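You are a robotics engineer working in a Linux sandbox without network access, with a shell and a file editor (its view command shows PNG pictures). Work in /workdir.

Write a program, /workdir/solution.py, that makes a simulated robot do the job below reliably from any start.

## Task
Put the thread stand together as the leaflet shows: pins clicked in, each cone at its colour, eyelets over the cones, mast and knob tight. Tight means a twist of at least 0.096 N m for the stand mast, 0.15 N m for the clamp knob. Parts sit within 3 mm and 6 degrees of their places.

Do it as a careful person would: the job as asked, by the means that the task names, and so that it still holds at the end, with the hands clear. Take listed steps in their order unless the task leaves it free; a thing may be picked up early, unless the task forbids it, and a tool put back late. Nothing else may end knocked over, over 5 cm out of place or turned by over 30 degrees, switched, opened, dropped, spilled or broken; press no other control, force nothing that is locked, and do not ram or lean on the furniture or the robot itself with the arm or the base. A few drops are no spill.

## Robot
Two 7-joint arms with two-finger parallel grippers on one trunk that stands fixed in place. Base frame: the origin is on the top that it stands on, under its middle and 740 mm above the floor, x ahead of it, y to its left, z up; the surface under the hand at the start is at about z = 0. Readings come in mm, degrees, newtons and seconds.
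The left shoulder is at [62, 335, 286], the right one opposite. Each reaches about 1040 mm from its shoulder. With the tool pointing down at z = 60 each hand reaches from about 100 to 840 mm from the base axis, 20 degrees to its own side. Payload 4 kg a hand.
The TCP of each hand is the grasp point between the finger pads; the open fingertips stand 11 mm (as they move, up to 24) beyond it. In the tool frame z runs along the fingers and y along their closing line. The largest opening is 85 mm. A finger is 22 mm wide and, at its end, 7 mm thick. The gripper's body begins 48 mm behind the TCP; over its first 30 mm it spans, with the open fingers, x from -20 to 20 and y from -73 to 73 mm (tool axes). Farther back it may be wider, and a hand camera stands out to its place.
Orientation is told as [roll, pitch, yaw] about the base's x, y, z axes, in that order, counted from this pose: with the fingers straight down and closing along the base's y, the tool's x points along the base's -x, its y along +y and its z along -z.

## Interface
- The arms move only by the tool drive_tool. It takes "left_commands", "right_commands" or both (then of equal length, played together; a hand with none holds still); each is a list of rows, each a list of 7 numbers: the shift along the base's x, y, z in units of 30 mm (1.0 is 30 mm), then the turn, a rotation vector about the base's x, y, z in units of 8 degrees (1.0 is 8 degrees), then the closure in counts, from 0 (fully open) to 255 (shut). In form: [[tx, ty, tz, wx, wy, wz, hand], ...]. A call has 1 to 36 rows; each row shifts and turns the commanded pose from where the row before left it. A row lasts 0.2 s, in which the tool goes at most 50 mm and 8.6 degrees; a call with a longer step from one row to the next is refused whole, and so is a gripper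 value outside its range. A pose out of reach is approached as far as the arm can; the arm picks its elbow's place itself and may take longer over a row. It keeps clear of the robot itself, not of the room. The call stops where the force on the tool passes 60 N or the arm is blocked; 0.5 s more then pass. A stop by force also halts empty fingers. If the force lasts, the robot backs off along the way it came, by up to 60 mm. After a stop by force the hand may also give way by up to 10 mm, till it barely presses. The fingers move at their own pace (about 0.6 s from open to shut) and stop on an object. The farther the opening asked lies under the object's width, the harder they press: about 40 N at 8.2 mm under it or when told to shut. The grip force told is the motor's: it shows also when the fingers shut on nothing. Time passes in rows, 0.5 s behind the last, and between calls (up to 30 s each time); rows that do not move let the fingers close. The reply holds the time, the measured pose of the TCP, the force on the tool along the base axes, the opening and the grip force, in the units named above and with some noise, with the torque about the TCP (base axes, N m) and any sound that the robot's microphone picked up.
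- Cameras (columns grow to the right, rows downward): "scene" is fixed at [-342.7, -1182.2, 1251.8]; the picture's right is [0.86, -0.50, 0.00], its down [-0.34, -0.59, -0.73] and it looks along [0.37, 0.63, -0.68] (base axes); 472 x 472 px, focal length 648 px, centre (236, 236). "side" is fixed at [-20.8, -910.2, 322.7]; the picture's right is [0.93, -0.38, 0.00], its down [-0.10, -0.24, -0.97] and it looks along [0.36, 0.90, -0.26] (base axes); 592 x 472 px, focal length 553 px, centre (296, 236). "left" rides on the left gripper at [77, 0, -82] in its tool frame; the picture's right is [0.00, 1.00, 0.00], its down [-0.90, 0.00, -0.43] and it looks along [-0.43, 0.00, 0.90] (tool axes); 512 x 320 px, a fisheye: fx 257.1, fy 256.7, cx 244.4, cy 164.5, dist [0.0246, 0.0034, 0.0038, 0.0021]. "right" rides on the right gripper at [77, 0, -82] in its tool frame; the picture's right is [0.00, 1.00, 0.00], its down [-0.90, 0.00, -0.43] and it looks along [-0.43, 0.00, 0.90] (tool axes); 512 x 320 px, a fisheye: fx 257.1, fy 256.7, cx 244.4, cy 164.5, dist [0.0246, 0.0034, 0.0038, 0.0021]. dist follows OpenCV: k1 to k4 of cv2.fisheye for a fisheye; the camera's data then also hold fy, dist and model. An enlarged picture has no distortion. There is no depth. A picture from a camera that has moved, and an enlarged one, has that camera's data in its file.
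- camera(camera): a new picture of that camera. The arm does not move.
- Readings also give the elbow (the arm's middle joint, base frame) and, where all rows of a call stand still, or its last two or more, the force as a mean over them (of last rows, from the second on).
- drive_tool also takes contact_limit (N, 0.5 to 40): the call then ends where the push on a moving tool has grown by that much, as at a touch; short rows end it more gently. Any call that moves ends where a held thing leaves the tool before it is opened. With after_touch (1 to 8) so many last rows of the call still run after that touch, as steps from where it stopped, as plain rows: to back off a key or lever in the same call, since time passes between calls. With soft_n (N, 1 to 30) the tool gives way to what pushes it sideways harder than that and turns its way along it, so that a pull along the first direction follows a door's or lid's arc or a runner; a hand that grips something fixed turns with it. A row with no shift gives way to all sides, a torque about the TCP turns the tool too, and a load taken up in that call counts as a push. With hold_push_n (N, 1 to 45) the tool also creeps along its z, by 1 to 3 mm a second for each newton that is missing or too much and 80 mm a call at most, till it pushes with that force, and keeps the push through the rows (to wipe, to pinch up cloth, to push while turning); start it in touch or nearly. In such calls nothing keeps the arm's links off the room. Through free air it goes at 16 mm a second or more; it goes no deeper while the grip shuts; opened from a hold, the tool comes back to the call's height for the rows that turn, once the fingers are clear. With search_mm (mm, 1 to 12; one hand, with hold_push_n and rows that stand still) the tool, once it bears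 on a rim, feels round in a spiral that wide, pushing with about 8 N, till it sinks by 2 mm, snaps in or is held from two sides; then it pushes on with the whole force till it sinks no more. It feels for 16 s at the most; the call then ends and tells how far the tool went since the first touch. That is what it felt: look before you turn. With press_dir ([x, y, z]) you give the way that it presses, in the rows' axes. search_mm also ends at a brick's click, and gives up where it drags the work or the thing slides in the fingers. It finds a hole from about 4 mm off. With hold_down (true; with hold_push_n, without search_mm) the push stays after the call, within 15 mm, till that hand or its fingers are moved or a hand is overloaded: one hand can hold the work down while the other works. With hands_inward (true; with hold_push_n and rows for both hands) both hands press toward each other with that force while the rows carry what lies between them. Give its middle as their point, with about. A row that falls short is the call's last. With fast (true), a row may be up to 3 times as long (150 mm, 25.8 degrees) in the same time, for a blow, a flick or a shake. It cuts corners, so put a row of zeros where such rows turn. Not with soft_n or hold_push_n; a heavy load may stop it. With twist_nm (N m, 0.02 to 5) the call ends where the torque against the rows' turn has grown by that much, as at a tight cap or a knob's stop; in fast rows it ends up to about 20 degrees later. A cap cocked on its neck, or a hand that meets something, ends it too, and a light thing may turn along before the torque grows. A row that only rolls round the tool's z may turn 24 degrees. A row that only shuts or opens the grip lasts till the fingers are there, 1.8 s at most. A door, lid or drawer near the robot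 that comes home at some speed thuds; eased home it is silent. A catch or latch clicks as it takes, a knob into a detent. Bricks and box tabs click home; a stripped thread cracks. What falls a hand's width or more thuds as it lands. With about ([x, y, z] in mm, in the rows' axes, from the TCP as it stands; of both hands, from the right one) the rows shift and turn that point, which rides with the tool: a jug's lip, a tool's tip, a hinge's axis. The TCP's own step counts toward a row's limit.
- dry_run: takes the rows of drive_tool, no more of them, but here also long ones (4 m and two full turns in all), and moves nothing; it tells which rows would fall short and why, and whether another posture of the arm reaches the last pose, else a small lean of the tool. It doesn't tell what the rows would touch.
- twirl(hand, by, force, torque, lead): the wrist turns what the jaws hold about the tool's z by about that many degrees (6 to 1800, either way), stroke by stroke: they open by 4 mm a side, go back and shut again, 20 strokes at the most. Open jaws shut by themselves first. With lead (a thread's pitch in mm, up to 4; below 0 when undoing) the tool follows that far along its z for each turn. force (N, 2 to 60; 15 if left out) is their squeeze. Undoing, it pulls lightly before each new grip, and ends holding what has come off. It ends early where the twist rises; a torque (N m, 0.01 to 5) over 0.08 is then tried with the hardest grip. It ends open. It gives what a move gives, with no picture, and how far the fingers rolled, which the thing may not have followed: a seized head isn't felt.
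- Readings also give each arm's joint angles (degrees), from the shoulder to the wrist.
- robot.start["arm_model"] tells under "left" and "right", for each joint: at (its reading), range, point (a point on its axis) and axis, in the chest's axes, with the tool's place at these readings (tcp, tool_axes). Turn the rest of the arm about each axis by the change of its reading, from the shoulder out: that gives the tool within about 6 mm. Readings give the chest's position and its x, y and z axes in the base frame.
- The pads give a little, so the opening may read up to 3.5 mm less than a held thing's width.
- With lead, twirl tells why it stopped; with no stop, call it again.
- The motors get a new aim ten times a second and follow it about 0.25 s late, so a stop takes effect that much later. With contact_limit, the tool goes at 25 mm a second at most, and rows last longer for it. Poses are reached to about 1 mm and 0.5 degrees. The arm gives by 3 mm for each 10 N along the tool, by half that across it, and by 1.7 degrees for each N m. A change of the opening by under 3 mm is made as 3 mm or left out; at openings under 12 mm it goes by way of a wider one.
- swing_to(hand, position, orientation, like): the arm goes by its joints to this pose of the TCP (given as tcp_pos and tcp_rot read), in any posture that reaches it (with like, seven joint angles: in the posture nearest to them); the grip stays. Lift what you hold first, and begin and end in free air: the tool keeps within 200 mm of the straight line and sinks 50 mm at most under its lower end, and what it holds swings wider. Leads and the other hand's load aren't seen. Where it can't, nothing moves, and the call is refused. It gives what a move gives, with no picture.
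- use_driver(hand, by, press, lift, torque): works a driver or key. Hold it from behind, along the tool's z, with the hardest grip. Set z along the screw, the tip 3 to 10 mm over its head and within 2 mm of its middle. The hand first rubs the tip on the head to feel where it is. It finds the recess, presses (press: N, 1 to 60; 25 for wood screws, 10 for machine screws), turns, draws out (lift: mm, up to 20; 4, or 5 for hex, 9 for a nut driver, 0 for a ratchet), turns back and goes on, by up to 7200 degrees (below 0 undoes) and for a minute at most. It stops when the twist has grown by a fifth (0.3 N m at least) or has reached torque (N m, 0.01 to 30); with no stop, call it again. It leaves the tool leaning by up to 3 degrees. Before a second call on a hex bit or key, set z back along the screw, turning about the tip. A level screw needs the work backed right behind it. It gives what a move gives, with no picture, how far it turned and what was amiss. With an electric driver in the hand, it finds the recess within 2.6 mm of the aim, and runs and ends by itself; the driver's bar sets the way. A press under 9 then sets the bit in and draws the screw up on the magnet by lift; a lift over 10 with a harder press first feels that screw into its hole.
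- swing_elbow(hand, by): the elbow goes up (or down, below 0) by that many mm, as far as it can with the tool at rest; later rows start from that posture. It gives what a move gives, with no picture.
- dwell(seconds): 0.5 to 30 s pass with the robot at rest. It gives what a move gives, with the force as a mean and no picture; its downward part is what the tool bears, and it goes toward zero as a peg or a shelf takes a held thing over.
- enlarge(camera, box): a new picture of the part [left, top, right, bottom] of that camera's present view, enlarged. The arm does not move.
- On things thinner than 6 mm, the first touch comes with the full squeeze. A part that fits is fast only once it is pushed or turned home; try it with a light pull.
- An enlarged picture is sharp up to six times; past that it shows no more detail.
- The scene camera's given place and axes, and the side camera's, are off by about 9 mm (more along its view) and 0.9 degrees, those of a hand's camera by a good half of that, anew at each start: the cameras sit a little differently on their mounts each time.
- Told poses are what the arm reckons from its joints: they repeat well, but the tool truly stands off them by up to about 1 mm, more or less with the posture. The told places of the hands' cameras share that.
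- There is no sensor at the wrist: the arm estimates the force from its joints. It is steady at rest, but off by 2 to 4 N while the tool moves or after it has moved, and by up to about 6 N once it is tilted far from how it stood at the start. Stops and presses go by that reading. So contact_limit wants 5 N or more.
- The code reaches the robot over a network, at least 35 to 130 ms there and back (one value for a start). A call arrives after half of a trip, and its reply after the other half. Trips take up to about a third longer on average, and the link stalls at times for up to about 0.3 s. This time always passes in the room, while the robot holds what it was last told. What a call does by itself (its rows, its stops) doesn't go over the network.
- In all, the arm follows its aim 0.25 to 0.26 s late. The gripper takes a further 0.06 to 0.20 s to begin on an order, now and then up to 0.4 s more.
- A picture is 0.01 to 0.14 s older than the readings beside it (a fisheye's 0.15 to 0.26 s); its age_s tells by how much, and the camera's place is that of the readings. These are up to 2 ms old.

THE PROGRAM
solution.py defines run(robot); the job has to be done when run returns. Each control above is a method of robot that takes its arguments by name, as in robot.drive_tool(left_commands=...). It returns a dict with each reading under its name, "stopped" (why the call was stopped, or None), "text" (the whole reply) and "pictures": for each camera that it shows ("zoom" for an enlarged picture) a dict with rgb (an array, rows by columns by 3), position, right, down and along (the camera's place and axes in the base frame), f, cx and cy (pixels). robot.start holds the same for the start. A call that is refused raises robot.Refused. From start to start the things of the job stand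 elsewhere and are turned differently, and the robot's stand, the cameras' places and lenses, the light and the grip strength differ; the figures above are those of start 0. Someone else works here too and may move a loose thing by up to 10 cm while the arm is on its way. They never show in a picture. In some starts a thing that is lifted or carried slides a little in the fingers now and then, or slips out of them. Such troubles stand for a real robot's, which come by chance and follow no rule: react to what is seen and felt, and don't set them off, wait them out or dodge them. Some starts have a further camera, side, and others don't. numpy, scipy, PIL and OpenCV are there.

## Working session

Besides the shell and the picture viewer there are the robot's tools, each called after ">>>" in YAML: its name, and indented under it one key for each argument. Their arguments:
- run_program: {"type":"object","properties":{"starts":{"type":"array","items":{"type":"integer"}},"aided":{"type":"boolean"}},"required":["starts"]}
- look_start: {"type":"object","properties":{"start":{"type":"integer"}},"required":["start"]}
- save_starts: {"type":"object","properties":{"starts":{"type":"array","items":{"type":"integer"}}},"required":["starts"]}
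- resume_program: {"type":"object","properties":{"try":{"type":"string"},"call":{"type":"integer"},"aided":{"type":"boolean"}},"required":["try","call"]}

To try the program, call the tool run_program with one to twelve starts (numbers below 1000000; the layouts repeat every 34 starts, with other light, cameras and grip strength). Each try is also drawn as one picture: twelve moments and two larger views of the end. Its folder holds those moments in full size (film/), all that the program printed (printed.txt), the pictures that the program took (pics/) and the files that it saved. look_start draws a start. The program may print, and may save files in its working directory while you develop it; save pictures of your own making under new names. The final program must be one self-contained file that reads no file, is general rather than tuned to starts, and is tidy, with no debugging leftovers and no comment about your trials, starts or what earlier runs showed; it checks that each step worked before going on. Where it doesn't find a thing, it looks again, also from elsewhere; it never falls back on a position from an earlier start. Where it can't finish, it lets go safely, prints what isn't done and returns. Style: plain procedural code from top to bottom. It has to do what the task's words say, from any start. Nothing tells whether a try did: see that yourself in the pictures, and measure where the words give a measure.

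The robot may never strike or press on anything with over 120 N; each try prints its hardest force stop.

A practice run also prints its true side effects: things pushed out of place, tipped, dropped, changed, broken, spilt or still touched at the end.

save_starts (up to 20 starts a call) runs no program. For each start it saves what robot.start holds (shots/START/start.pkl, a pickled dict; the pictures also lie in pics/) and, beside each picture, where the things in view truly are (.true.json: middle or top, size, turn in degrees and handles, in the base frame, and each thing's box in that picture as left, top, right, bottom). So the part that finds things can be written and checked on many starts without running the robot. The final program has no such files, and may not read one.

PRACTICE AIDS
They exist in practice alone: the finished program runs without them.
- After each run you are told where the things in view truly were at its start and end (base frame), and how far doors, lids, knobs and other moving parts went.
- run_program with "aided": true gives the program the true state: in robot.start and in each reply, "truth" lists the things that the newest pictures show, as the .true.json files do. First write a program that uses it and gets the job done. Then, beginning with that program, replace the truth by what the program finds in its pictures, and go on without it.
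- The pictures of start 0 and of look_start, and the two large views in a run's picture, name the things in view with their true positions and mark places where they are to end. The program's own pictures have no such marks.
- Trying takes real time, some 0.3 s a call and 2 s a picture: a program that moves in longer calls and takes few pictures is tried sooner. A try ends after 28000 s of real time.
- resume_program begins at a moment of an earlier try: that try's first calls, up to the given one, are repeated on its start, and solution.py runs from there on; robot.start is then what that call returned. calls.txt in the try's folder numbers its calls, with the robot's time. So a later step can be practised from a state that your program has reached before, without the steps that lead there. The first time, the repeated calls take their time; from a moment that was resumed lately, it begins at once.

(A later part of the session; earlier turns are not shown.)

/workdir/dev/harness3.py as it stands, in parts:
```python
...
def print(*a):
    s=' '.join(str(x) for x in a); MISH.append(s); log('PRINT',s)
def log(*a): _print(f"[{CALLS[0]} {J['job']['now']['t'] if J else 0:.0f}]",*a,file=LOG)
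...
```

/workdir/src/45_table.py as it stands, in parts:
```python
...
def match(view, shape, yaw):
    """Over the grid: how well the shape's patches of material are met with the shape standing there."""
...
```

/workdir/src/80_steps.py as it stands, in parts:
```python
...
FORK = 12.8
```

>>> run_program:
  starts: [1,3,4,6,7,8,10,11,12,13]
  aided: true

```text
start 1: the program ran to its end; ended at 512 s after 326 calls; force stops 0; side effects: none; picture: runs/024_start1/film.png
truly, at the start (base frame, mm): stand base middle [288.0, 71.0, 17.0], turned -90.0 degrees; felt pad middle [74.0, -197.0, 5.0], turned 18.0 degrees; cone insert middle [305.0, 367.0, 22.0], turned -55.0 degrees; thread cone middle [469.0, 471.0, 54.0], turned -38.0 degrees; felt pad middle [180.0, -327.0, 5.0], turned -16.0 degrees; cone insert middle [150.0, 93.0, 22.0], turned -27.0 degrees; thread cone middle [266.0, 293.0, 54.0], turned 8.0 degrees; felt pad middle [218.0, -211.0, 5.0], turned 3.0 degrees; cone insert middle [150.0, 1.0, 22.0], turned -178.0 degrees; thread cone middle [168.0, 283.0, 54.0], turned 26.0 degrees; felt pad middle [112.0, -79.0, 5.0], turned -171.0 degrees; cone insert middle [150.0, 374.0, 22.0], turned -102.0 degrees; thread cone middle [430.0, 311.0, 54.0], turned -108.0 degrees; guide bar middle [416.0, 30.0, 5.0], turned 84.0 degrees; spool pin middle [445.0, -160.0, 56.0], turned 0.0 degrees; spool pin middle [445.0, -205.0, 56.0], turned 0.0 degrees
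truly, at the end (base frame, mm): stand base middle [288.0, 71.0, 17.0], turned -90.0 degrees; felt pad middle [274.0, 111.0, 25.0], turned -93.0 degrees; cone insert middle [305.0, 367.0, 22.0], turned -55.0 degrees; thread cone middle [469.0, 471.0, 54.0], turned -38.0 degrees; felt pad middle [181.0, -326.0, 5.0], turned -18.0 degrees; cone insert middle [150.0, 93.0, 22.0], turned -27.0 degrees; thread cone middle [266.0, 293.0, 54.0], turned 8.0 degrees; felt pad middle [275.0, 191.0, 25.0], turned 33.0 degrees; cone insert middle [150.0, 1.0, 22.0], turned -178.0 degrees; thread cone middle [168.0, 283.0, 54.0], turned 26.0 degrees; felt pad middle [112.0, -79.0, 5.0], turned -171.0 degrees; cone insert middle [150.0, 374.0, 22.0], turned -102.0 degrees; thread cone middle [430.0, 311.0, 54.0], turned -108.0 degrees; guide bar middle [416.0, 30.0, 5.0], turned 84.0 degrees; spool pin middle [276.0, 191.0, 55.0], turned -15.0 degrees; spool pin middle [274.0, 111.0, 55.0], turned -31.0 degrees
the pad at the red mark: the pad slipped out of the left hand; the pad at the yellow mark: the pad slipped out of the left hand; the pad at the yellow mark: the left hand fell short; the pad at the yellow mark: the left hand fell short; not done: the pad at the yellow mark real 493

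start 3: the program ran to its end; ended at 1308 s after 679 calls; force stops 0; side effects: none; picture: runs/024_start3/film.png
truly, at the start (base frame, mm): stand base middle [333.0, -21.0, 17.0], turned -91.0 degrees; felt pad middle [270.0, -363.0, 5.0], turned 56.0 degrees; cone insert middle [166.0, 115.0, 22.0], turned -168.0 degrees; thread cone middle [460.0, 515.0, 54.0], turned -154.0 degrees; felt pad middle [406.0, -267.0, 5.0], turned 120.0 degrees; cone insert middle [190.0, 347.0, 22.0], turned -64.0 degrees; thread cone middle [457.0, 182.0, 54.0], turned -89.0 degrees; felt pad middle [675.0, -408.0, 5.0], turned 36.0 degrees; cone insert middle [201.0, 248.0, 22.0], turned -8.0 degrees; thread cone middle [275.0, 447.0, 54.0], turned 72.0 degrees; felt pad middle [136.0, -58.0, 5.0], turned 132.0 degrees; cone insert middle [405.0, 415.0, 22.0], turned 35.0 degrees; thread cone middle [421.0, 285.0, 54.0], turned -147.0 degrees; guide bar middle [461.0, 6.0, 5.0], turned -87.0 degrees; spool pin middle [495.0, -210.0, 56.0], turned 0.0 degrees; spool pin middle [495.0, -255.0, 56.0], turned 0.0 degrees
truly, at the end (base frame, mm): stand base middle [333.0, -21.0, 17.0], turned -91.0 degrees; felt pad middle [317.0, -140.0, 25.0], turned 69.0 degrees; cone insert middle [321.0, 99.0, 51.0], turned 176.0 degrees; thread cone middle [322.0, 100.0, 83.0], turned 129.0 degrees; felt pad middle [322.0, 99.0, 25.0], turned 162.0 degrees; cone insert middle [316.0, -140.0, 51.0], turned -38.0 degrees; thread cone middle [322.0, 18.0, 83.0], turned -121.0 degrees; felt pad middle [320.0, 20.0, 25.0], turned 93.0 degrees; cone insert middle [320.0, 19.0, 51.0], turned -21.0 degrees; thread cone middle [320.0, -62.0, 83.0], turned -20.0 degrees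; felt pad middle [318.0, -61.0, 25.0], turned 146.0 degrees; cone insert middle [319.0, -61.0, 51.0], turned -42.0 degrees; thread cone middle [318.0, -141.0, 83.0], turned 152.0 degrees; guide bar middle [349.0, -22.0, 225.0], turned -91.0 degrees; spool pin middle [321.0, 99.0, 55.0], turned -32.0 degrees; spool pin middle [320.0, 19.0, 55.0], turned -31.0 degrees
 real 2429

start 4: the program ran to its end; ended at 1236 s after 616 calls; force stops 0; side effects: none; picture: runs/024_start4/film.png
truly, at the start (base frame, mm): stand base middle [304.0, 101.0, 17.0], turned -78.0 degrees; felt pad middle [387.0, -127.0, 5.0], turned -77.0 degrees; cone insert middle [606.0, 329.0, 22.0], turned 113.0 degrees; thread cone middle [506.0, 515.0, 54.0], turned 61.0 degrees; felt pad middle [364.0, -243.0, 5.0], turned 33.0 degrees; cone insert middle [479.0, 409.0, 22.0], turned -65.0 degrees; thread cone middle [467.0, 245.0, 54.0], turned -5.0 degrees; felt pad middle [149.0, -385.0, 5.0], turned -172.0 degrees; cone insert middle [219.0, 345.0, 22.0], turned 115.0 degrees; thread cone middle [302.0, 494.0, 54.0], turned -104.0 degrees; felt pad middle [413.0, -363.0, 5.0], turned -154.0 degrees; cone insert middle [539.0, 332.0, 22.0], turned 60.0 degrees; thread cone middle [418.0, 338.0, 54.0], turned -10.0 degrees; guide bar middle [470.0, 64.0, 5.0], turned 82.0 degrees; spool pin middle [495.0, -160.0, 56.0], turned 0.0 degrees; spool pin middle [495.0, -205.0, 56.0], turned 0.0 degrees
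truly, at the end (base frame, mm): stand base middle [304.0, 101.0, 17.0], turned -78.0 degrees; felt pad middle [266.0, 215.0, 25.0], turned -52.0 degrees; cone insert middle [298.0, 58.0, 51.0], turned 97.0 degrees; thread cone middle [265.0, 215.0, 83.0], turned -2.0 degrees; felt pad middle [282.0, 138.0, 25.0], turned 89.0 degrees; cone insert middle [282.0, 137.0, 51.0], turned -142.0 degrees; thread cone middle [280.0, 136.0, 83.0], turned -38.0 degrees; felt pad middle [315.0, -19.0, 25.0], turned 169.0 degrees; cone insert middle [315.0, -20.0, 51.0], turned 111.0 degrees; thread cone middle [298.0, 59.0, 83.0], turned 179.0 degrees; felt pad middle [299.0, 59.0, 25.0], turned 39.0 degrees; cone insert middle [267.0, 215.0, 51.0], turned 12.0 degrees; thread cone middle [313.0, -20.0, 83.0], turned -59.0 degrees; guide bar middle [321.0, 104.0, 225.0], turned -78.0 degrees; spool pin middle [266.0, 216.0, 55.0], turned -18.0 degrees; spool pin middle [282.0, 137.0, 55.0], turned -18.0 degrees
 real 2495

start 6: the program ran to its end; ended at 1002 s after 673 calls; force stops 0; side effects: none; picture: runs/024_start6/film.png
truly, at the start (base frame, mm): stand base middle [285.0, 30.0, 17.0], turned -90.0 degrees; felt pad middle [353.0, -416.0, 5.0], turned -29.0 degrees; cone insert middle [202.0, 246.0, 22.0], turned -160.0 degrees; thread cone middle [449.0, 381.0, 54.0], turned 179.0 degrees; felt pad middle [282.0, -303.0, 5.0], turned 39.0 degrees; cone insert middle [315.0, 254.0, 22.0], turned 97.0 degrees; thread cone middle [396.0, 277.0, 54.0], turned -5.0 degrees; felt pad middle [76.0, -229.0, 5.0], turned -73.0 degrees; cone insert middle [138.0, 43.0, 22.0], turned 39.0 degrees; thread cone middle [207.0, 504.0, 54.0], turned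 -169.0 degrees; felt pad middle [231.0, -207.0, 5.0], turned -113.0 degrees; cone insert middle [489.0, 264.0, 22.0], turned -163.0 degrees; thread cone middle [272.0, 374.0, 54.0], turned 41.0 degrees; guide bar middle [430.0, 33.0, 5.0], turned -80.0 degrees; spool pin middle [445.0, -160.0, 56.0], turned 0.0 degrees; spool pin middle [445.0, -205.0, 56.0], turned 0.0 degrees
truly, at the end (base frame, mm): stand base middle [285.0, 30.0, 17.0], turned -90.0 degrees; felt pad middle [271.0, 150.0, 25.0], turned 47.0 degrees; thread cone middle [272.0, 150.0, 83.0], turned 134.0 degrees; felt pad middle [272.0, -10.0, 25.0], turned 55.0 degrees; cone insert middle [272.0, -10.0, 51.0], turned 95.0 degrees; thread cone middle [443.0, 142.0, 24.0], turned -17.0 degrees; felt pad middle [234.0, -53.0, 25.0], turned -116.0 degrees; cone insert middle [271.0, -90.0, 42.0], turned 40.0 degrees; thread cone middle [207.0, 504.0, 54.0], turned -169.0 degrees; felt pad middle [320.0, 91.0, 25.0], turned -17.0 degrees; cone insert middle [271.0, 70.0, 42.0], turned 7.0 degrees; thread cone middle [272.0, 374.0, 54.0], turned 41.0 degrees; guide bar middle [430.0, 33.0, 5.0], turned -80.0 degrees; spool pin middle [271.0, 150.0, 55.0], turned -30.0 degrees; spool pin middle [272.0, 70.0, 55.0], turned -30.0 degrees; spool pin middle [272.0, -10.0, 55.0], turned -30.0 degrees
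the green cone: the green cone slipped out of the left hand; the green cone: the green cone is not to be found; the green cone: the green cone is not to be found; not done: the green cone real 932

start 7: the program ran to its end; ended at 1378 s after 709 calls; force stops 0; side effects: none; picture: runs/024_start7/film.png
truly, at the start (base frame, mm): stand base middle [326.0, 104.0, 17.0], turned -93.0 degrees; felt pad middle [655.0, -180.0, 5.0], turned -49.0 degrees; cone insert middle [194.0, 106.0, 22.0], turned -103.0 degrees; thread cone middle [468.0, 556.0, 54.0], turned -145.0 degrees; felt pad middle [276.0, -294.0, 5.0], turned -166.0 degrees; cone insert middle [161.0, 180.0, 22.0], turned -170.0 degrees; thread cone middle [461.0, 332.0, 54.0], turned -4.0 degrees; felt pad middle [296.0, -138.0, 5.0], turned 114.0 degrees; cone insert middle [263.0, 343.0, 22.0], turned 104.0 degrees; thread cone middle [227.0, 494.0, 54.0], turned -95.0 degrees; felt pad middle [153.0, -12.0, 5.0], turned -90.0 degrees; cone insert middle [312.0, 424.0, 22.0], turned -64.0 degrees; thread cone middle [522.0, 429.0, 54.0], turned 123.0 degrees; guide bar middle [489.0, 100.0, 5.0], turned -88.0 degrees; spool pin middle [495.0, -110.0, 56.0], turned 0.0 degrees; spool pin middle [495.0, -155.0, 56.0], turned 0.0 degrees
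truly, at the end (base frame, mm): stand base middle [327.0, 104.0, 17.0], turned -93.0 degrees; felt pad middle [315.0, 145.0, 25.0], turned 68.0 degrees; cone insert middle [320.0, 224.0, 51.0], turned -105.0 degrees; thread cone middle [321.0, 223.0, 83.0], turned 167.0 degrees; felt pad middle [311.0, 65.0, 25.0], turned -154.0 degrees; cone insert middle [315.0, 144.0, 51.0], turned 171.0 degrees; thread cone middle [316.0, 143.0, 83.0], turned -52.0 degrees; felt pad middle [320.0, 225.0, 25.0], turned 125.0 degrees; cone insert middle [306.0, -15.0, 51.0], turned 86.0 degrees; thread cone middle [312.0, 64.0, 83.0], turned 171.0 degrees; felt pad middle [306.0, -15.0, 25.0], turned -156.0 degrees; cone insert middle [311.0, 64.0, 51.0], turned -141.0 degrees; thread cone middle [306.0, -16.0, 83.0], turned 59.0 degrees; guide bar middle [344.0, 103.0, 225.0], turned -92.0 degrees; spool pin middle [320.0, 225.0, 55.0], turned -18.0 degrees; spool pin middle [315.0, 145.0, 55.0], turned -33.0 degrees
 real 2411

start 8: the program ran to its end; ended at 983 s after 584 calls; force stops 0; side effects: none; picture: runs/024_start8/film.png
truly, at the start (base frame, mm): stand base middle [335.0, -20.0, 17.0], turned -90.0 degrees; felt pad middle [549.0, -305.0, 5.0], turned 81.0 degrees; cone insert middle [341.0, 472.0, 22.0], turned -48.0 degrees; thread cone middle [452.0, 392.0, 54.0], turned 85.0 degrees; felt pad middle [187.0, -46.0, 5.0], turned -68.0 degrees; cone insert middle [235.0, 379.0, 22.0], turned 176.0 degrees; thread cone middle [470.0, 212.0, 54.0], turned 50.0 degrees; felt pad middle [427.0, -355.0, 5.0], turned 138.0 degrees; cone insert middle [172.0, 292.0, 22.0], turned -95.0 degrees; thread cone middle [333.0, 357.0, 54.0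], turned 10.0 degrees; felt pad middle [255.0, -246.0, 5.0], turned -129.0 degrees; cone insert middle [229.0, 208.0, 22.0], turned 134.0 degrees; thread cone middle [569.0, 279.0, 54.0], turned -34.0 degrees; guide bar middle [459.0, -1.0, 5.0], turned -88.0 degrees; spool pin middle [495.0, -210.0, 56.0], turned 0.0 degrees; spool pin middle [495.0, -255.0, 56.0], turned 0.0 degrees
truly, at the end (base frame, mm): stand base middle [335.0, -20.0, 17.0], turned -90.0 degrees; felt pad middle [322.0, -140.0, 25.0], turned 124.0 degrees; cone insert middle [322.0, 20.0, 51.0], turned -139.0 degrees; thread cone middle [322.0, 100.0, 83.0], turned 25.0 degrees; felt pad middle [322.0, 100.0, 25.0], turned -37.0 degrees; cone insert middle [320.0, -140.0, 51.0], turned 175.0 degrees; thread cone middle [323.0, 21.0, 83.0], turned 19.0 degrees; felt pad middle [321.0, -60.0, 25.0], turned -177.0 degrees; cone insert middle [321.0, -59.0, 51.0], turned -50.0 degrees; thread cone middle [320.0, -60.0, 83.0], turned -50.0 degrees; felt pad middle [321.0, 20.0, 25.0], turned -116.0 degrees; cone insert middle [321.0, 100.0, 51.0], turned 118.0 degrees; thread cone middle [320.0, -139.0, 83.0], turned -94.0 degrees; guide bar middle [352.0, -19.0, 223.0], turned -92.0 degrees; spool pin middle [322.0, 100.0, 55.0], turned -30.0 degrees; spool pin middle [321.0, 20.0, 55.0], turned -31.0 degrees
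the guide bar: the fingers met something on their way to the bar; the knob: no hand can take the knob to its seat; the knob: no hand can take the knob to its seat; the knob: no hand can take the knob to its seat; not done: the knob real 1291

start 10: the program ran to its end; ended at 366 s after 236 calls; force stops 0; side effects: none; picture: runs/024_start10/film.png
truly, at the start (base frame, mm): stand base middle [331.0, -148.0, 17.0], turned -84.0 degrees; felt pad middle [149.0, -441.0, 5.0], turned -158.0 degrees; cone insert middle [169.0, 23.0, 22.0], turned -70.0 degrees; thread cone middle [553.0, 324.0, 54.0], turned 42.0 degrees; felt pad middle [183.0, -338.0, 5.0], turned -57.0 degrees; cone insert middle [279.0, 151.0, 22.0], turned 101.0 degrees; thread cone middle [468.0, 105.0, 54.0], turned 0.0 degrees; felt pad middle [602.0, -423.0, 5.0], turned 27.0 degrees; cone insert middle [171.0, -119.0, 22.0], turned -50.0 degrees; thread cone middle [326.0, 345.0, 54.0], turned 132.0 degrees; felt pad middle [304.0, -462.0, 5.0], turned -151.0 degrees; cone insert middle [250.0, 290.0, 22.0], turned -89.0 degrees; thread cone middle [432.0, 203.0, 54.0], turned -110.0 degrees; guide bar middle [467.0, -74.0, 5.0], turned -92.0 degrees; spool pin middle [495.0, -310.0, 56.0], turned 0.0 degrees; spool pin middle [495.0, -355.0, 56.0], turned 0.0 degrees
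truly, at the end (base frame, mm): stand base middle [331.0, -148.0, 17.0], turned -84.0 degrees; felt pad middle [149.0, -441.0, 5.0], turned -158.0 degrees; cone insert middle [169.0, 23.0, 22.0], turned -70.0 degrees; thread cone middle [553.0, 324.0, 54.0], turned 42.0 degrees; felt pad middle [183.0, -338.0, 5.0], turned -57.0 degrees; cone insert middle [279.0, 151.0, 22.0], turned 101.0 degrees; thread cone middle [468.0, 105.0, 54.0], turned 0.0 degrees; felt pad middle [602.0, -423.0, 5.0], turned 27.0 degrees; cone insert middle [171.0, -119.0, 22.0], turned -50.0 degrees; thread cone middle [326.0, 345.0, 54.0], turned 132.0 degrees; felt pad middle [304.0, -30.0, 25.0], turned -66.0 degrees; cone insert middle [250.0, 290.0, 22.0], turned -89.0 degrees; thread cone middle [432.0, 203.0, 54.0], turned -110.0 degrees; guide bar middle [467.0, -74.0, 5.0], turned -92.0 degrees; spool pin middle [313.0, -110.0, 55.0], turned 36.0 degrees; spool pin middle [304.0, -29.0, 55.0], turned 141.0 degrees
the pad at the green mark: the left hand has no clear way; the pad at the green mark: the left hand has no clear way; the pad at the green mark: the left hand has no clear way; not done: the pad at the green mark real 343

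start 11: the program ran to its end; ended at 1394 s after 756 calls; force stops 0; side effects: none; picture: runs/024_start11/film.png
truly, at the start (base frame, mm): stand base middle [222.0, 62.0, 17.0], turned 51.0 degrees; felt pad middle [383.0, -441.0, 5.0], turned 161.0 degrees; cone insert middle [524.0, 15.0, 22.0], turned -151.0 degrees; thread cone middle [469.0, 488.0, 54.0], turned 1.0 degrees; felt pad middle [387.0, -189.0, 5.0], turned -25.0 degrees; cone insert middle [250.0, 280.0, 22.0], turned -57.0 degrees; thread cone middle [387.0, 323.0, 54.0], turned 86.0 degrees; felt pad middle [595.0, -259.0, 5.0], turned 164.0 degrees; cone insert middle [522.0, 219.0, 22.0], turned 4.0 degrees; thread cone middle [335.0, 418.0, 54.0], turned -128.0 degrees; felt pad middle [433.0, -285.0, 5.0], turned 8.0 degrees; cone insert middle [157.0, 265.0, 22.0], turned -173.0 degrees; thread cone middle [466.0, 398.0, 54.0], turned 167.0 degrees; guide bar middle [432.0, 118.0, 5.0], turned -87.0 degrees; spool pin middle [495.0, -110.0, 56.0], turned 0.0 degrees; spool pin middle [495.0, -155.0, 56.0], turned 0.0 degrees
truly, at the end (base frame, mm): stand base middle [221.0, 62.0, 17.0], turned 51.0 degrees; felt pad middle [258.0, 85.0, 25.0], turned -123.0 degrees; cone insert middle [257.0, 85.0, 51.0], turned -114.0 degrees; thread cone middle [157.0, -38.0, 83.0], turned -110.0 degrees; felt pad middle [207.0, 22.0, 25.0], turned 10.0 degrees; cone insert middle [208.0, 23.0, 51.0], turned -52.0 degrees; thread cone middle [208.0, 24.0, 83.0], turned 1.0 degrees; felt pad middle [157.0, -40.0, 25.0], turned 169.0 degrees; cone insert middle [157.0, -39.0, 51.0], turned -21.0 degrees; thread cone middle [258.0, 86.0, 83.0], turned 133.0 degrees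; felt pad middle [308.0, 147.0, 25.0], turned -85.0 degrees; cone insert middle [308.0, 147.0, 51.0], turned -101.0 degrees; thread cone middle [308.0, 147.0, 83.0], turned 158.0 degrees; guide bar middle [208.0, 72.0, 225.0], turned 49.0 degrees; spool pin middle [157.0, -40.0, 55.0], turned -9.0 degrees; spool pin middle [207.0, 22.0, 55.0], turned -25.0 degrees
 real 2734

start 12: the program ran to its end; ended at 1297 s after 624 calls; force stops 0; side effects: none; picture: runs/024_start12/film.png
truly, at the start (base frame, mm): stand base middle [337.0, -27.0, 17.0], turned -92.0 degrees; felt pad middle [575.0, -385.0, 5.0], turned 65.0 degrees; cone insert middle [369.0, 356.0, 22.0], turned -126.0 degrees; thread cone middle [528.0, 378.0, 54.0], turned -151.0 degrees; felt pad middle [315.0, -307.0, 5.0], turned -118.0 degrees; cone insert middle [183.0, -53.0, 22.0], turned -50.0 degrees; thread cone middle [383.0, 232.0, 54.0], turned 1.0 degrees; felt pad middle [202.0, -167.0, 5.0], turned 148.0 degrees; cone insert middle [212.0, 227.0, 22.0], turned -132.0 degrees; thread cone middle [214.0, 368.0, 54.0], turned 19.0 degrees; felt pad middle [172.0, -296.0, 5.0], turned -39.0 degrees; cone insert middle [324.0, 507.0, 22.0], turned -148.0 degrees; thread cone middle [528.0, 193.0, 54.0], turned -151.0 degrees; guide bar middle [484.0, -13.0, 5.0], turned -99.0 degrees; spool pin middle [495.0, -210.0, 56.0], turned 0.0 degrees; spool pin middle [495.0, -255.0, 56.0], turned 0.0 degrees
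truly, at the end (base frame, mm): stand base middle [338.0, -28.0, 17.0], turned -92.0 degrees; felt pad middle [323.0, -67.0, 25.0], turned 110.0 degrees; cone insert middle [320.0, -147.0, 51.0], turned 173.0 degrees; thread cone middle [329.0, 94.0, 83.0], turned 163.0 degrees; felt pad middle [326.0, 13.0, 25.0], turned -62.0 degrees; cone insert middle [326.0, 13.0, 51.0], turned -38.0 degrees; thread cone middle [326.0, 13.0, 83.0], turned -31.0 degrees; felt pad middle [328.0, 93.0, 25.0], turned 164.0 degrees; cone insert middle [329.0, 93.0, 51.0], turned -150.0 degrees; thread cone middle [323.0, -68.0, 83.0], turned -14.0 degrees; felt pad middle [320.0, -147.0, 25.0], turned -86.0 degrees; cone insert middle [323.0, -67.0, 51.0], turned 114.0 degrees; thread cone middle [321.0, -147.0, 83.0], turned 161.0 degrees; guide bar middle [354.0, -29.0, 225.0], turned -91.0 degrees; spool pin middle [328.0, 93.0, 55.0], turned -32.0 degrees; spool pin middle [326.0, 13.0, 55.0], turned -32.0 degrees
 real 2469

start 13: the program ran to its end; ended at 1258 s after 937 calls; force stops 0; side effects: ts mast is still touched; picture: runs/024_start13/film.png
truly, at the start (base frame, mm): stand base middle [335.0, 30.0, 17.0], turned -90.0 degrees; felt pad middle [125.0, -85.0, 5.0], turned -78.0 degrees; cone insert middle [504.0, 270.0, 22.0], turned -80.0 degrees; thread cone middle [326.0, 377.0, 54.0], turned 157.0 degrees; felt pad middle [160.0, 12.0, 5.0], turned -97.0 degrees; cone insert middle [115.0, 198.0, 22.0], turned -3.0 degrees; thread cone middle [425.0, 292.0, 54.0], turned 27.0 degrees; felt pad middle [416.0, -438.0, 5.0], turned 94.0 degrees; cone insert middle [319.0, 289.0, 22.0], turned 19.0 degrees; thread cone middle [298.0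, 544.0, 54.0], turned -155.0 degrees; felt pad middle [652.0, -255.0, 5.0], turned -140.0 degrees; cone insert middle [538.0, 362.0, 22.0], turned 58.0 degrees; thread cone middle [431.0, 419.0, 54.0], turned 63.0 degrees; guide bar middle [476.0, 69.0, 5.0], turned -100.0 degrees; spool pin middle [495.0, -160.0, 56.0], turned 0.0 degrees; spool pin middle [495.0, -205.0, 56.0], turned 0.0 degrees
truly, at the end (base frame, mm): stand base middle [335.0, 30.0, 17.0], turned -90.0 degrees; felt pad middle [322.0, 70.0, 25.0], turned -34.0 degrees; cone insert middle [321.0, -10.0, 51.0], turned -159.0 degrees; thread cone middle [323.0, 150.0, 83.0], turned 113.0 degrees; felt pad middle [321.0, -10.0, 25.0], turned -66.0 degrees; cone insert middle [322.0, 70.0, 51.0], turned 12.0 degrees; thread cone middle [322.0, 70.0, 83.0], turned -17.0 degrees; felt pad middle [321.0, 150.0, 25.0], turned 169.0 degrees; cone insert middle [322.0, -90.0, 51.0], turned -87.0 degrees; thread cone middle [320.0, -11.0, 83.0], turned 103.0 degrees; felt pad middle [321.0, -89.0, 25.0], turned 3.0 degrees; cone insert middle [322.0, 150.0, 51.0], turned 12.0 degrees; thread cone middle [322.0, -89.0, 83.0], turned -12.0 degrees; guide bar middle [476.0, 69.0, 5.0], turned -100.0 degrees; spool pin middle [321.0, 150.0, 55.0], turned -30.0 degrees; spool pin middle [321.0, 70.0, 55.0], turned -30.0 degrees
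the pad at the green mark: the pad slipped out of the right hand; the pad at the green mark: the pad slipped out of the left hand; the mast: the mast does not go on; the mast: the mast does not go on; the mast: the mast does not go on; not done: the mast real 1577
```

```bash
cd /workdir
cat > dev/tr.py <<'E'
import sys,re,glob
for d in sys.argv[1:]:
    out=[]
    for l in open(d+'/log.txt'):
        m=re.match(r'\[(\d+) \d+\] TRUE (\w+) (.*) off in tool \[(.*)\] tilt (\S+)',l)
        if m:
            v=[float(x) for x in m[4].split()]
            if max(abs(v[0]),abs(v[1]),abs(v[2]))>2.2 or float(m[5])>2: out.append(f'{m[1]} {m[2]} {m[3]} {v} t{m[5]}')
    print(d,'; '.join(out))
E
python3 dev/tr.py runs/024_*
```

```text
runs/024_start1 139 lifted pin [360.2, -173.0, 104.1] t1; 145 over pin [71.8, -39.9, 23.4] t1; 171 lifted pin [166.7, -406.3, 102.6] t1; 177 over pin [139.7, -79.6, 23.9] t0; 232 over pad [-0.8, 0.0, 2.9] t0
runs/024_start10 140 lifted pin [234.0, -250.4, 102.4] t2; 146 over pin [22.6, -77.9, 24.0] t1; 171 lifted pin [107.4, -364.3, 104.3] t1; 177 over pin [-0.5, -160.5, 23.8] t1
runs/024_start11 138 lifted pin [219.7, -287.7, 103.6] t0; 144 over pin [-77.8, -19.7, 24.2] t0; 172 lifted pin [-14.9, -389.6, 104.0] t0; 178 over pin [-154.8, -40.4, 24.8] t0; 236 over pad [-0.5, 0.0, 2.8] t0; 500 over red cone [-1.2, 0.1, 5.2] t0; 657 lifted bar [0.9, 0.8, 1.2] t3; 663 over bar [0.9, -0.6, 2.6] t12
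runs/024_start12 135 lifted pin [312.4, -171.5, 103.3] t0; 141 over pin [57.4, -56.2, 23.4] t0; 168 lifted pin [133.2, -373.7, 104.6] t0; 174 over pin [81.0, -138.8, 23.3] t0
runs/024_start13 141 lifted pin [319.5, -172.1, 104.6] t1; 147 over pin [56.1, -57.5, 24.2] t0; 174 lifted pin [135.4, -380.0, 102.9] t0; 180 over pin [112.3, -113.3, 24.3] t0
runs/024_start3 74 over pin [-2.3, -0.2, -0.4] t0; 107 over pin [-2.3, -0.7, -0.4] t0; 134 lifted pin [317.3, -175.9, 103.1] t1; 140 over pin [53.4, -57.5, 23.7] t1; 160 lifted pin [132.5, -383.0, 102.3] t0; 166 over pin [76.8, -138.7, 23.8] t0
runs/024_start4 132 lifted pin [387.1, -214.1, 103.9] t0; 138 over pin [57.2, -57.1, 23.7] t0; 157 lifted pin [155.6, -456.7, 102.9] t0; 163 over pin [113.4, -113.7, 22.9] t0
runs/024_start6 139 lifted pin [319.5, -173.5, 102.5] t0; 145 over pin [67.9, -41.3, 23.9] t0; 166 lifted pin [134.8, -379.8, 104.8] t0; 172 over pin [112.6, -112.6, 24.2] t0
runs/024_start7 142 lifted pin [345.0, -178.5, 105.4] t2; 148 over pin [69.6, -38.9, 23.5] t1; 199 lifted pin [149.3, -402.7, 104.2] t0; 205 over pin [137.5, -79.3, 23.9] t0
runs/024_start8 144 lifted pin [320.7, -172.1, 103.7] t1; 150 over pin [58.3, -56.3, 23.8] t1; 174 lifted pin [137.1, -379.3, 102.0] t1; 180 over pin [80.4, -138.3, 23.8] t1
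```

```bash
cd /workdir && W=165 dev/L 024_start1 | sed -n '/pad at the red/,$p' | grep -v -E "fit (base|ring)|swing" | head -70
```

```text
[190 291] ===== the pad at the red mark
[193 300] PICK pad left [217.1 -210.3 0. ] yaw,pitch [105. -0.]
[195 307] fit pad [218.8 -211.5 0. ] 0.0 d [1.6 -1.2 0. ] share 0.94
[196 313] drive l [218.6 -211.6 21.3] [0. 0.3 105.1] F[-0.5 0.7 0.2] op 74.4/0.1 q[60, 55, -24, 80, 26, 50, -17] []
[197 313] fit pad [218.7 -211.3 0. ] 0.0 d [-0. 0.2 0. ] share 0.96
[198 314] drive l [218.7 -211.7 21.3] [0. 0.3 105.1] F[-0.5 0.7 0.2] op 74.4/0.0 q[60, 55, -24, 80, 26, 50, -17] []
[203 320] drive l [218.4 -210.8 22. ] [0. 0.5 105.1] F[-0.5 0.7 0.6] op 54.0/2.4 q[60, 54, -24, 80, 26, 49, -17] ['stopped in row 4 (left hand): the held thing left 
[204 321] drive l [218.6 -211. 44.2] [0. 0. 105.1] F[-0.1 0.1 -1. ] op 52.0/0.1 q[60, 53, -25, 79, 25, 53, -16] ['stopped in row 5 (left hand): the held thing left t
[204 321] PRINT the pad at the red mark: the pad slipped out of the left hand
[213 340] PICK pad left [220.1 -212.9 0. ] yaw,pitch [105. -0.]
[215 345] fit pad [220. -212.7 0. ] 0.0 d [-0.1 0.2 0. ] share 0.94
[216 350] drive l [220.1 -213.2 21.3] [0. -0.2 105.2] F[-0.7 -0.1 -0.1] op 74.0/0.0 q[65, 53, -15, 79, 16, 49, -10] []
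[217 350] fit pad [219.6 -212.9 0. ] 0.0 d [-0.4 -0.2 0. ] share 0.96
[218 351] drive l [220.1 -213.3 21.6] [0. -0.2 105.2] F[-0.6 -0.2 -0.1] op 74.0/0.0 q[65, 53, -15, 79, 16, 49, -10] []
[225 360] picked l [219.1 -212.2 124. ] [0. -0.1 105.2] F[-0.8 -0.1 0. ] op 53.2/1.9 q[64, 45, -17, 75, 14, 61, -8] grip [0.8 -0. 22.6]
[226 360] TRUE lifted pad off in tool [-0.7 -0.9 -0.1] tilt 0
[231 368] over [276.9 191.1 131.1] release [276.7 191.1 60.6]
[232 368] TRUE over pad off in tool [-0.8 0. 2.9] tilt 0
[238 374] drive l [277.2 190.2 130.7] [-0.1 0.1 134.5] F[0. -0.2 0.5] op 52.8/3.4 q[23, 11, -11, 134, 4, 34, 8] ['touch@5']
[242 379] drive l [278.6 191.4 130.8] [0.3 -0.2 134.5] F[-0.3 -0.3 0.9] op 52.8/2.3 q[22, 11, -11, 133, 3, 35, 9] ['touch@4']
[249 388] drive l [276.4 192.6 118.9] [-0.1 0. 134.5] F[-0.7 -0.7 0.6] op 52.4/2.0 q[23, 13, -10, 135, 4, 31, 8] []
[250 391] drive l [276.2 191.5 59.7] [-0.1 0. 134.5] F[-1.4 0.5 0. ] op 52.4/1.9 q[27, 24, -6, 139, 9, 16, 3] []
[251 392] drive l [276.3 191.4 59.8] [-0.1 0. 134.5] F[-1.9 0.3 -0.1] op 52.4/2.1 q[27, 24, -6, 139, 9, 16, 3] []
[254 396] ===== the pad at the green mark
[254 396] PICK pad left [73.4 -196.8 0. ] yaw,pitch [-135. -0.]
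[256 402] fit pad [74.6 -197.8 0. ] 0.0 d [1.2 -1.1 0. ] share 0.96
[257 407] drive l [75.2 -198.3 20.8] [-0.2 -0.1 -134.9] F[-0.8 0.5 -0.2] op 74.4/0.1 q[89, 48, 2, 88, -3, 42, -130] []
[258 407] fit pad [74.4 -197.5 0. ] 0.0 d [-0.1 0.3 0. ] share 1.00
[259 408] drive l [75.2 -198.5 21.1] [-0.2 -0.1 -134.9] F[-0.8 0.5 -0.2] op 74.4/0.1 q[89, 48, 2, 88, -3, 42, -130] []
[264 415] picked l [74.9 -197.3 123.8] [-0.2 -0.1 -134.9] F[-0.7 1.3 -0.1] op 52.8/2.5 q[90, 39, 3, 84, -3, 55, -130] grip [0. 0. 21.7]
[265 415] TRUE lifted pad off in tool [0.3 -0.1 0.6] tilt 0
[270 422] over [276.1 110.4 130.2] release [276.1 110.3 60.7]
[271 422] TRUE over pad off in tool [-2.2 -0.3 0.8] tilt 1
[277 429] drive l [277.2 110.4 127. ] [0.1 -0.3 119.3] F[-0.8 1.3 1.2] op 52.8/2.6 q[29, 18, -19, 125, 9, 37, 5] ['touch@5']
[284 437] drive l [277.2 111.1 127. ] [-0.4 -0.1 119.3] F[-0.7 1.1 0.3] op 52.8/3.3 q[30, 18, -18, 126, 10, 37, 4] ['touch@7']
[287 441] drive l [276.3 111.9 126.7] [-0.4 -0.1 119.8] F[-1.7 0.3 1.4] op 52.8/3.2 q[30, 17, -18, 126, 10, 37, 4] ['touch@7']
[294 449] drive l [274.8 110.6 125. ] [0.1 -0.2 119.3] F[-0.8 1.3 0.4] op 52.8/3.2 q[29, 18, -19, 126, 9, 37, 4] ['touch@9']
[299 456] drive l [275.2 109.5 121.1] [-0.4 -0.1 119.3] F[-0.7 -0.1 1. ] op 54.0/5.2 q[30, 18, -18, 126, 10, 35, 3] ['touch@12']
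[300 458] drive l [275. 109.2 120.9] [-0.4 0. 119.3] F[-0.6 0.2 -0.1] op 52.8/2.2 q[30, 18, -18, 126, 10, 35, 3] ['touch@2']
[301 458] drive l [274.9 109.4 120.7] [-0.4 -0.1 119.3] F[-0.6 0.2 -0.2] op 52.4/2.8 q[30, 18, -18, 126, 10, 35, 3] []
[304 461] ===== the pad at the yellow mark
[304 461] PICK pad left [179.2 -326.1 0. ] yaw,pitch [150. -0.]
[306 466] fit pad [180.8 -327. 0. ] 0.0 d [1.6 -0.9 0. ] share 0.91
[307 472] drive l [181.1 -327.4 20.3] [0.3 0. 150.3] F[-1.6 0.3 0.4] op 74.4/0.0 q[76, 65, -8, 49, 7, 65, -53] []
[308 472] fit pad [180.7 -327.1 0. ] 0.0 d [-0. -0.1 0. ] share 0.93
[309 473] drive l [181.1 -327.4 20.5] [0.3 0. 150.3] F[-1.6 0.5 0.3] op 74.4/0.2 q[76, 65, -8, 49, 7, 65, -53] []
[311 476] drive l [180.7 -326.5 22.2] [0.2 0. 150.2] F[-0.6 1.7 0.2] op 53.6/2.1 q[76, 65, -8, 49, 7, 65, -53] ['stopped in row 4 (left hand): the held thing left th
[312 477] drive l [180.9 -327.2 48.1] [0.3 0. 150.2] F[-0.6 0.9 0. ] op 52.8/0.2 q[76, 63, -8, 48, 7, 67, -53] ['stopped in row 5 (left hand): the held thing left th
[312 477] PRINT the pad at the yellow mark: the pad slipped out of the left hand
[318 491] drive l [112.4 -224.4 298.9] [17.5 8. 166.1] F[0.4 -0.1 -1. ] op 85.2/0.1 q[77, 22, -11, 84, 8, 55, -75] ['left hand out of reach, approached as far as the
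[318 491] PRINT the pad at the yellow mark: the left hand fell short
[324 505] drive l [112.3 -223.6 298.4] [17.2 7.9 165.5] F[-0.7 0.1 -0.7] op 85.2/0.1 q[77, 22, -11, 84, 7, 55, -75] ['left hand out of reach, approached as far as th
[324 505] PRINT the pad at the yellow mark: the left hand fell short
[324 505] PRINT not done: the pad at the yellow mark
```

```bash
cd /workdir && W=165 dev/L 024_start6 | sed -n '/pad at the red/,/insert at the red/p' | grep -v -E "fit (base|ring|pad)|swing" | head -60; W=165 dev/L 024_start6 | sed -n '/green cone/,$p' | head -14
```

```text
[187 278] ===== the pad at the red mark
[187 278] PICK pad right [352.5 -415.5 0. ] yaw,pitch [165. -0.]
[190 288] drive r [354.2 -415.4 20.5] [0. 0. 164.7] F[-0.6 0.8 2.6] op 74.0/0.1 q[-13, 33, 4, 133, -10, 13, 11] []
[192 289] drive r [354.4 -415.4 20.7] [0. 0. 164.8] F[-0.6 0.8 2.6] op 74.0/0.1 q[-13, 33, 4, 133, -10, 13, 11] []
[199 298] picked r [353.2 -415.1 124.2] [0. 0.1 164.7] F[-1.8 -1.2 0. ] op 52.8/1.8 q[-8, 16, 10, 127, -5, 35, 6] grip [0.2 0. 21.6]
[200 298] TRUE lifted pad off in tool [-0.4 -0. 0.1] tilt 0
[205 308] over [271.5 150.5 130.1] release [271.3 150.4 60.6]
[206 308] TRUE over pad off in tool [-0.4 0.1 0.3] tilt 0
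[212 317] drive r [271.3 150.5 118.1] [-0.4 -0.2 -120.4] F[1.2 -0.9 2.3] op 52.8/1.7 q[57, 40, -13, 85, 10, 55, -14] []
[213 320] drive r [272.1 150.4 60.2] [-0.4 -0.2 -120.4] F[-0.8 0.1 2.6] op 52.8/2.2 q[58, 45, -12, 88, 11, 47, -15] []
[214 320] drive r [272.1 150.5 60.5] [-0.4 -0.2 -120.4] F[-0.8 0.2 2.6] op 52.8/2.1 q[58, 45, -12, 88, 11, 47, -15] []
[217 324] ===== the pad at the green mark
[220 335] PICK pad left [230.9 -206.8 0. ] yaw,pitch [105. -0.]
[223 348] drive l [232.2 -206.5 21.9] [0.1 -0.3 104.7] F[-0.4 -1.9 0.3] op 74.4/0.0 q[59, 55, -24, 79, 25, 51, -15] []
[225 349] drive l [232.3 -206.6 22.2] [0.1 -0.3 104.7] F[-0.4 -1.9 0.4] op 74.4/0.1 q[59, 55, -24, 79, 25, 51, -15] []
[232 358] picked l [232.9 -206.3 124.3] [0.1 -0.3 104.7] F[-0.2 -1.2 0.2] op 53.2/1.8 q[57, 47, -28, 75, 22, 63, -12] grip [-0.2 0. 21.8]
[233 358] TRUE lifted pad off in tool [0.1 -0.2 1. ] tilt 0
[238 363] over [273.2 70. 130.3] release [272.8 69.7 60.8]
[239 363] TRUE over pad off in tool [-0.6 -0. 0.4] tilt 0
[245 370] drive l [273.7 69.6 126. ] [0.1 -0.1 119.6] F[0. -1. 1.7] op 53.2/1.8 q[29, 22, -27, 121, 15, 39, -6] ['touch@7']
[252 378] drive l [274.9 70.6 124.9] [0.1 -0.1 119.6] F[-1.1 -1.5 2.7] op 53.2/2.3 q[29, 22, -26, 121, 15, 39, -5] ['touch@8']
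[259 387] drive l [274.3 70.8 123. ] [0.3 -0.8 119.6] F[-0.5 1.3 1.2] op 53.2/1.8 q[29, 23, -26, 120, 15, 40, -6] ['touch@11']
[260 388] drive l [274.3 70.9 118.1] [0.3 -0.8 119.6] F[-1.1 -1.5 0.1] op 53.2/2.7 q[29, 23, -26, 121, 16, 39, -6] ['touch@3']
[261 389] drive l [274.3 71. 118.3] [0.3 -0.8 119.6] F[-1.2 -1.5 0.2] op 53.2/1.9 q[29, 23, -26, 121, 16, 39, -6] []
[264 392] ===== the pad at the yellow mark
[267 398] PICK pad left [281.1 -303.2 0. ] yaw,pitch [105. -0.]
[270 409] drive l [283.9 -302.6 19.4] [-0.1 0.2 105. ] F[-1.1 -0.9 2.2] op 74.0/0.1 q[65, 66, -13, 48, 14, 66, -1] []
[272 410] drive l [283.9 -302.8 19.9] [-0.1 0.2 105. ] F[-1.1 -0.9 2.2] op 74.0/0.0 q[65, 66, -13, 48, 14, 66, -1] []
[279 419] picked l [283.6 -301.8 123.1] [-0.1 0.2 104.9] F[0.3 -0.1 0. ] op 53.2/2.4 q[65, 60, -14, 42, 12, 78, 0] grip [-0.1 -0. 21.8]
[280 419] TRUE lifted pad off in tool [0.1 0.7 0.8] tilt 0
[285 425] over [272.6 -9.4 130.3] release [272.3 -9.7 60.8]
[286 425] TRUE over pad off in tool [-0.5 0.1 0.7] tilt 0
[292 433] drive l [272.2 -9.3 118.4] [-0.1 0.3 119.6] F[-0.7 1.1 0.3] op 52.8/2.6 q[47, 27, -13, 111, 9, 42, -6] []
[293 436] drive l [272. -10.1 60.4] [-0.1 0.3 119.6] F[-2. -1. -0.2] op 52.8/2.7 q[49, 34, -11, 114, 12, 32, -9] []
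[294 437] drive l [272. -10.1 60.7] [-0.1 0.3 119.6] F[-2.1 -0.8 -0.2] op 52.8/1.6 q[49, 34, -11, 114, 12, 32, -9] []
[297 440] ===== the pad at the blue mark
[297 440] PICK pad left [74.6 -229.2 0. ] yaw,pitch [-135. -10.]
[300 450] drive l [78.2 -226.7 23.8] [0.1 -10.1 -135.2] F[-0.2 -0.8 0.2] op 73.6/0.2 q[86, 48, 4, 90, -19, 36, -113] []
[302 451] drive l [78.2 -226.7 23.7] [0.1 -10.1 -135.2] F[-0.1 -0.9 0.2] op 73.6/0.1 q[86, 48, 4, 90, -19, 36, -113] []
[307 457] drive l [78.2 -227. 23.1] [0.1 -10.2 -135.2] F[0.2 -2.7 0.7] op 53.5/3.5 q[86, 48, 4, 90, -19, 36, -113] ['stopped in row 4 (left hand): the held thing lef
[309 460] picked l [86.2 -218.4 124.8] [-0.1 -9.9 -135.2] F[-2.1 -1. -0.6] op 53.2/2.4 q[87, 38, 7, 88, -16, 49, -116] grip [0.9 -0. 22.8]
[310 460] TRUE lifted pad off in tool [-0.4 0.3 -0.2] tilt 0
[315 467] over [274.3 -91.9 131.1] release [274. -92.2 59.6]
[316 467] TRUE over pad off in tool [-1.1 0. 1.1] tilt 0
[322 474] drive l [274.3 -92.7 126.7] [0.1 -10.4 119.9] F[-0.6 0.5 2. ] op 53.2/2.3 q[53, 41, -15, 84, 9, 66, -11] ['touch@8']
[329 482] drive l [275.5 -91.3 125.5] [0.4 -9.9 119.3] F[-1.2 -0.8 0.6] op 53.2/2.0 q[53, 41, -15, 84, 10, 65, -10] ['touch@9']
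[335 489] drive l [274.3 -90.9 125.6] [-0.3 -10. 119.5] F[-0.2 -0.6 0. ] op 53.2/2.3 q[53, 40, -15, 84, 10, 65, -11] ['touch@9']
[342 498] drive l [272.9 -90.8 118.9] [0.1 -10.3 119.9] F[-0.8 -0.8 1.2] op 53.2/2.4 q[53, 41, -15, 85, 10, 65, -11] []
[343 499] drive l [273.3 -91.7 116.9] [0.1 -10.3 119.9] F[-0.2 0.9 1.6] op 53.2/2.4 q[53, 41, -15, 85, 10, 65, -11] ['touch@3']
[344 500] drive l [272.8 -91.1 117.1] [0.1 -10.3 119.9] F[-0.4 -0.6 1.3] op 53.2/2.0 q[53, 41, -15, 85, 10, 64, -11] []
[347 503] ===== the insert at the red mark
[502 739] ===== the green cone
[504 743] swing l [379.3 214.4 430.2] [0.2 -0.1 159.8] F[-0.7 0.4 -0.2] op 60.4/0.0 q[12, 4, -8, 79, 0, 96, 0] []
[504 743] PICK green cone left [397.8 277.3 0. ] yaw,pitch [165. -0.]
[506 745] fit cone [396.9 277.3 0. ] 0.0 d [-0.9 -0. 0. ] share 0.76
[507 750] drive l [395.9 276.8 97.6] [0.1 0.2 164.9] F[-1.5 0.1 2.5] op 64.3/0.1 q[6, 23, -3, 123, 2, 32, 3] []
[508 750] fit cone [396.7 278.2 0. ] 0.0 d [-0.2 0.9 0. ] share 0.71
[509 751] drive l [396.1 277.8 98. ] [0.1 0.2 164.9] F[-1.5 -0.2 2.1] op 64.3/0.1 q[6, 23, -3, 123, 2, 32, 4] []
[516 760] picked l [396.5 279. 200.1] [0. 0.2 164.9] F[0.5 -1. -0.1] op 42.4/31.9 q[4, 12, -4, 114, 1, 53, 5] grip [-0. 0. 97.6]
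[517 760] TRUE lifted green cone off in tool [-0.8 0. 0.5] tilt 1
[518 762] drive l [524.4 252.5 234.1] [0. -0.2 164.5] F[-0.2 -0.4 1.9] op 0.0/14.4 q[6, 25, -3, 87, 1, 67, 4] ['heard: thud', 'stopped in row 6 (left hand): the held
[518 762] PRINT the green cone: the green cone slipped out of the left hand
[592 872] PRINT the green cone: the green cone is not to be found
[604 896] swing l [387.8 238.8 430.5] [-0.1 -0.2 164.4] F[-0.8 0.2 0.5] op 85.2/0.2 q[15, 3, 0, 79, 0, 96, 0] []
[640 948] swing r [394.5 -389.1 430.2] [-0.3 0. 169.8] F[-0.2 -3.2 1.3] op 85.2/0.0 q[-2, 3, 8, 80, 0, 96, 1] []
```

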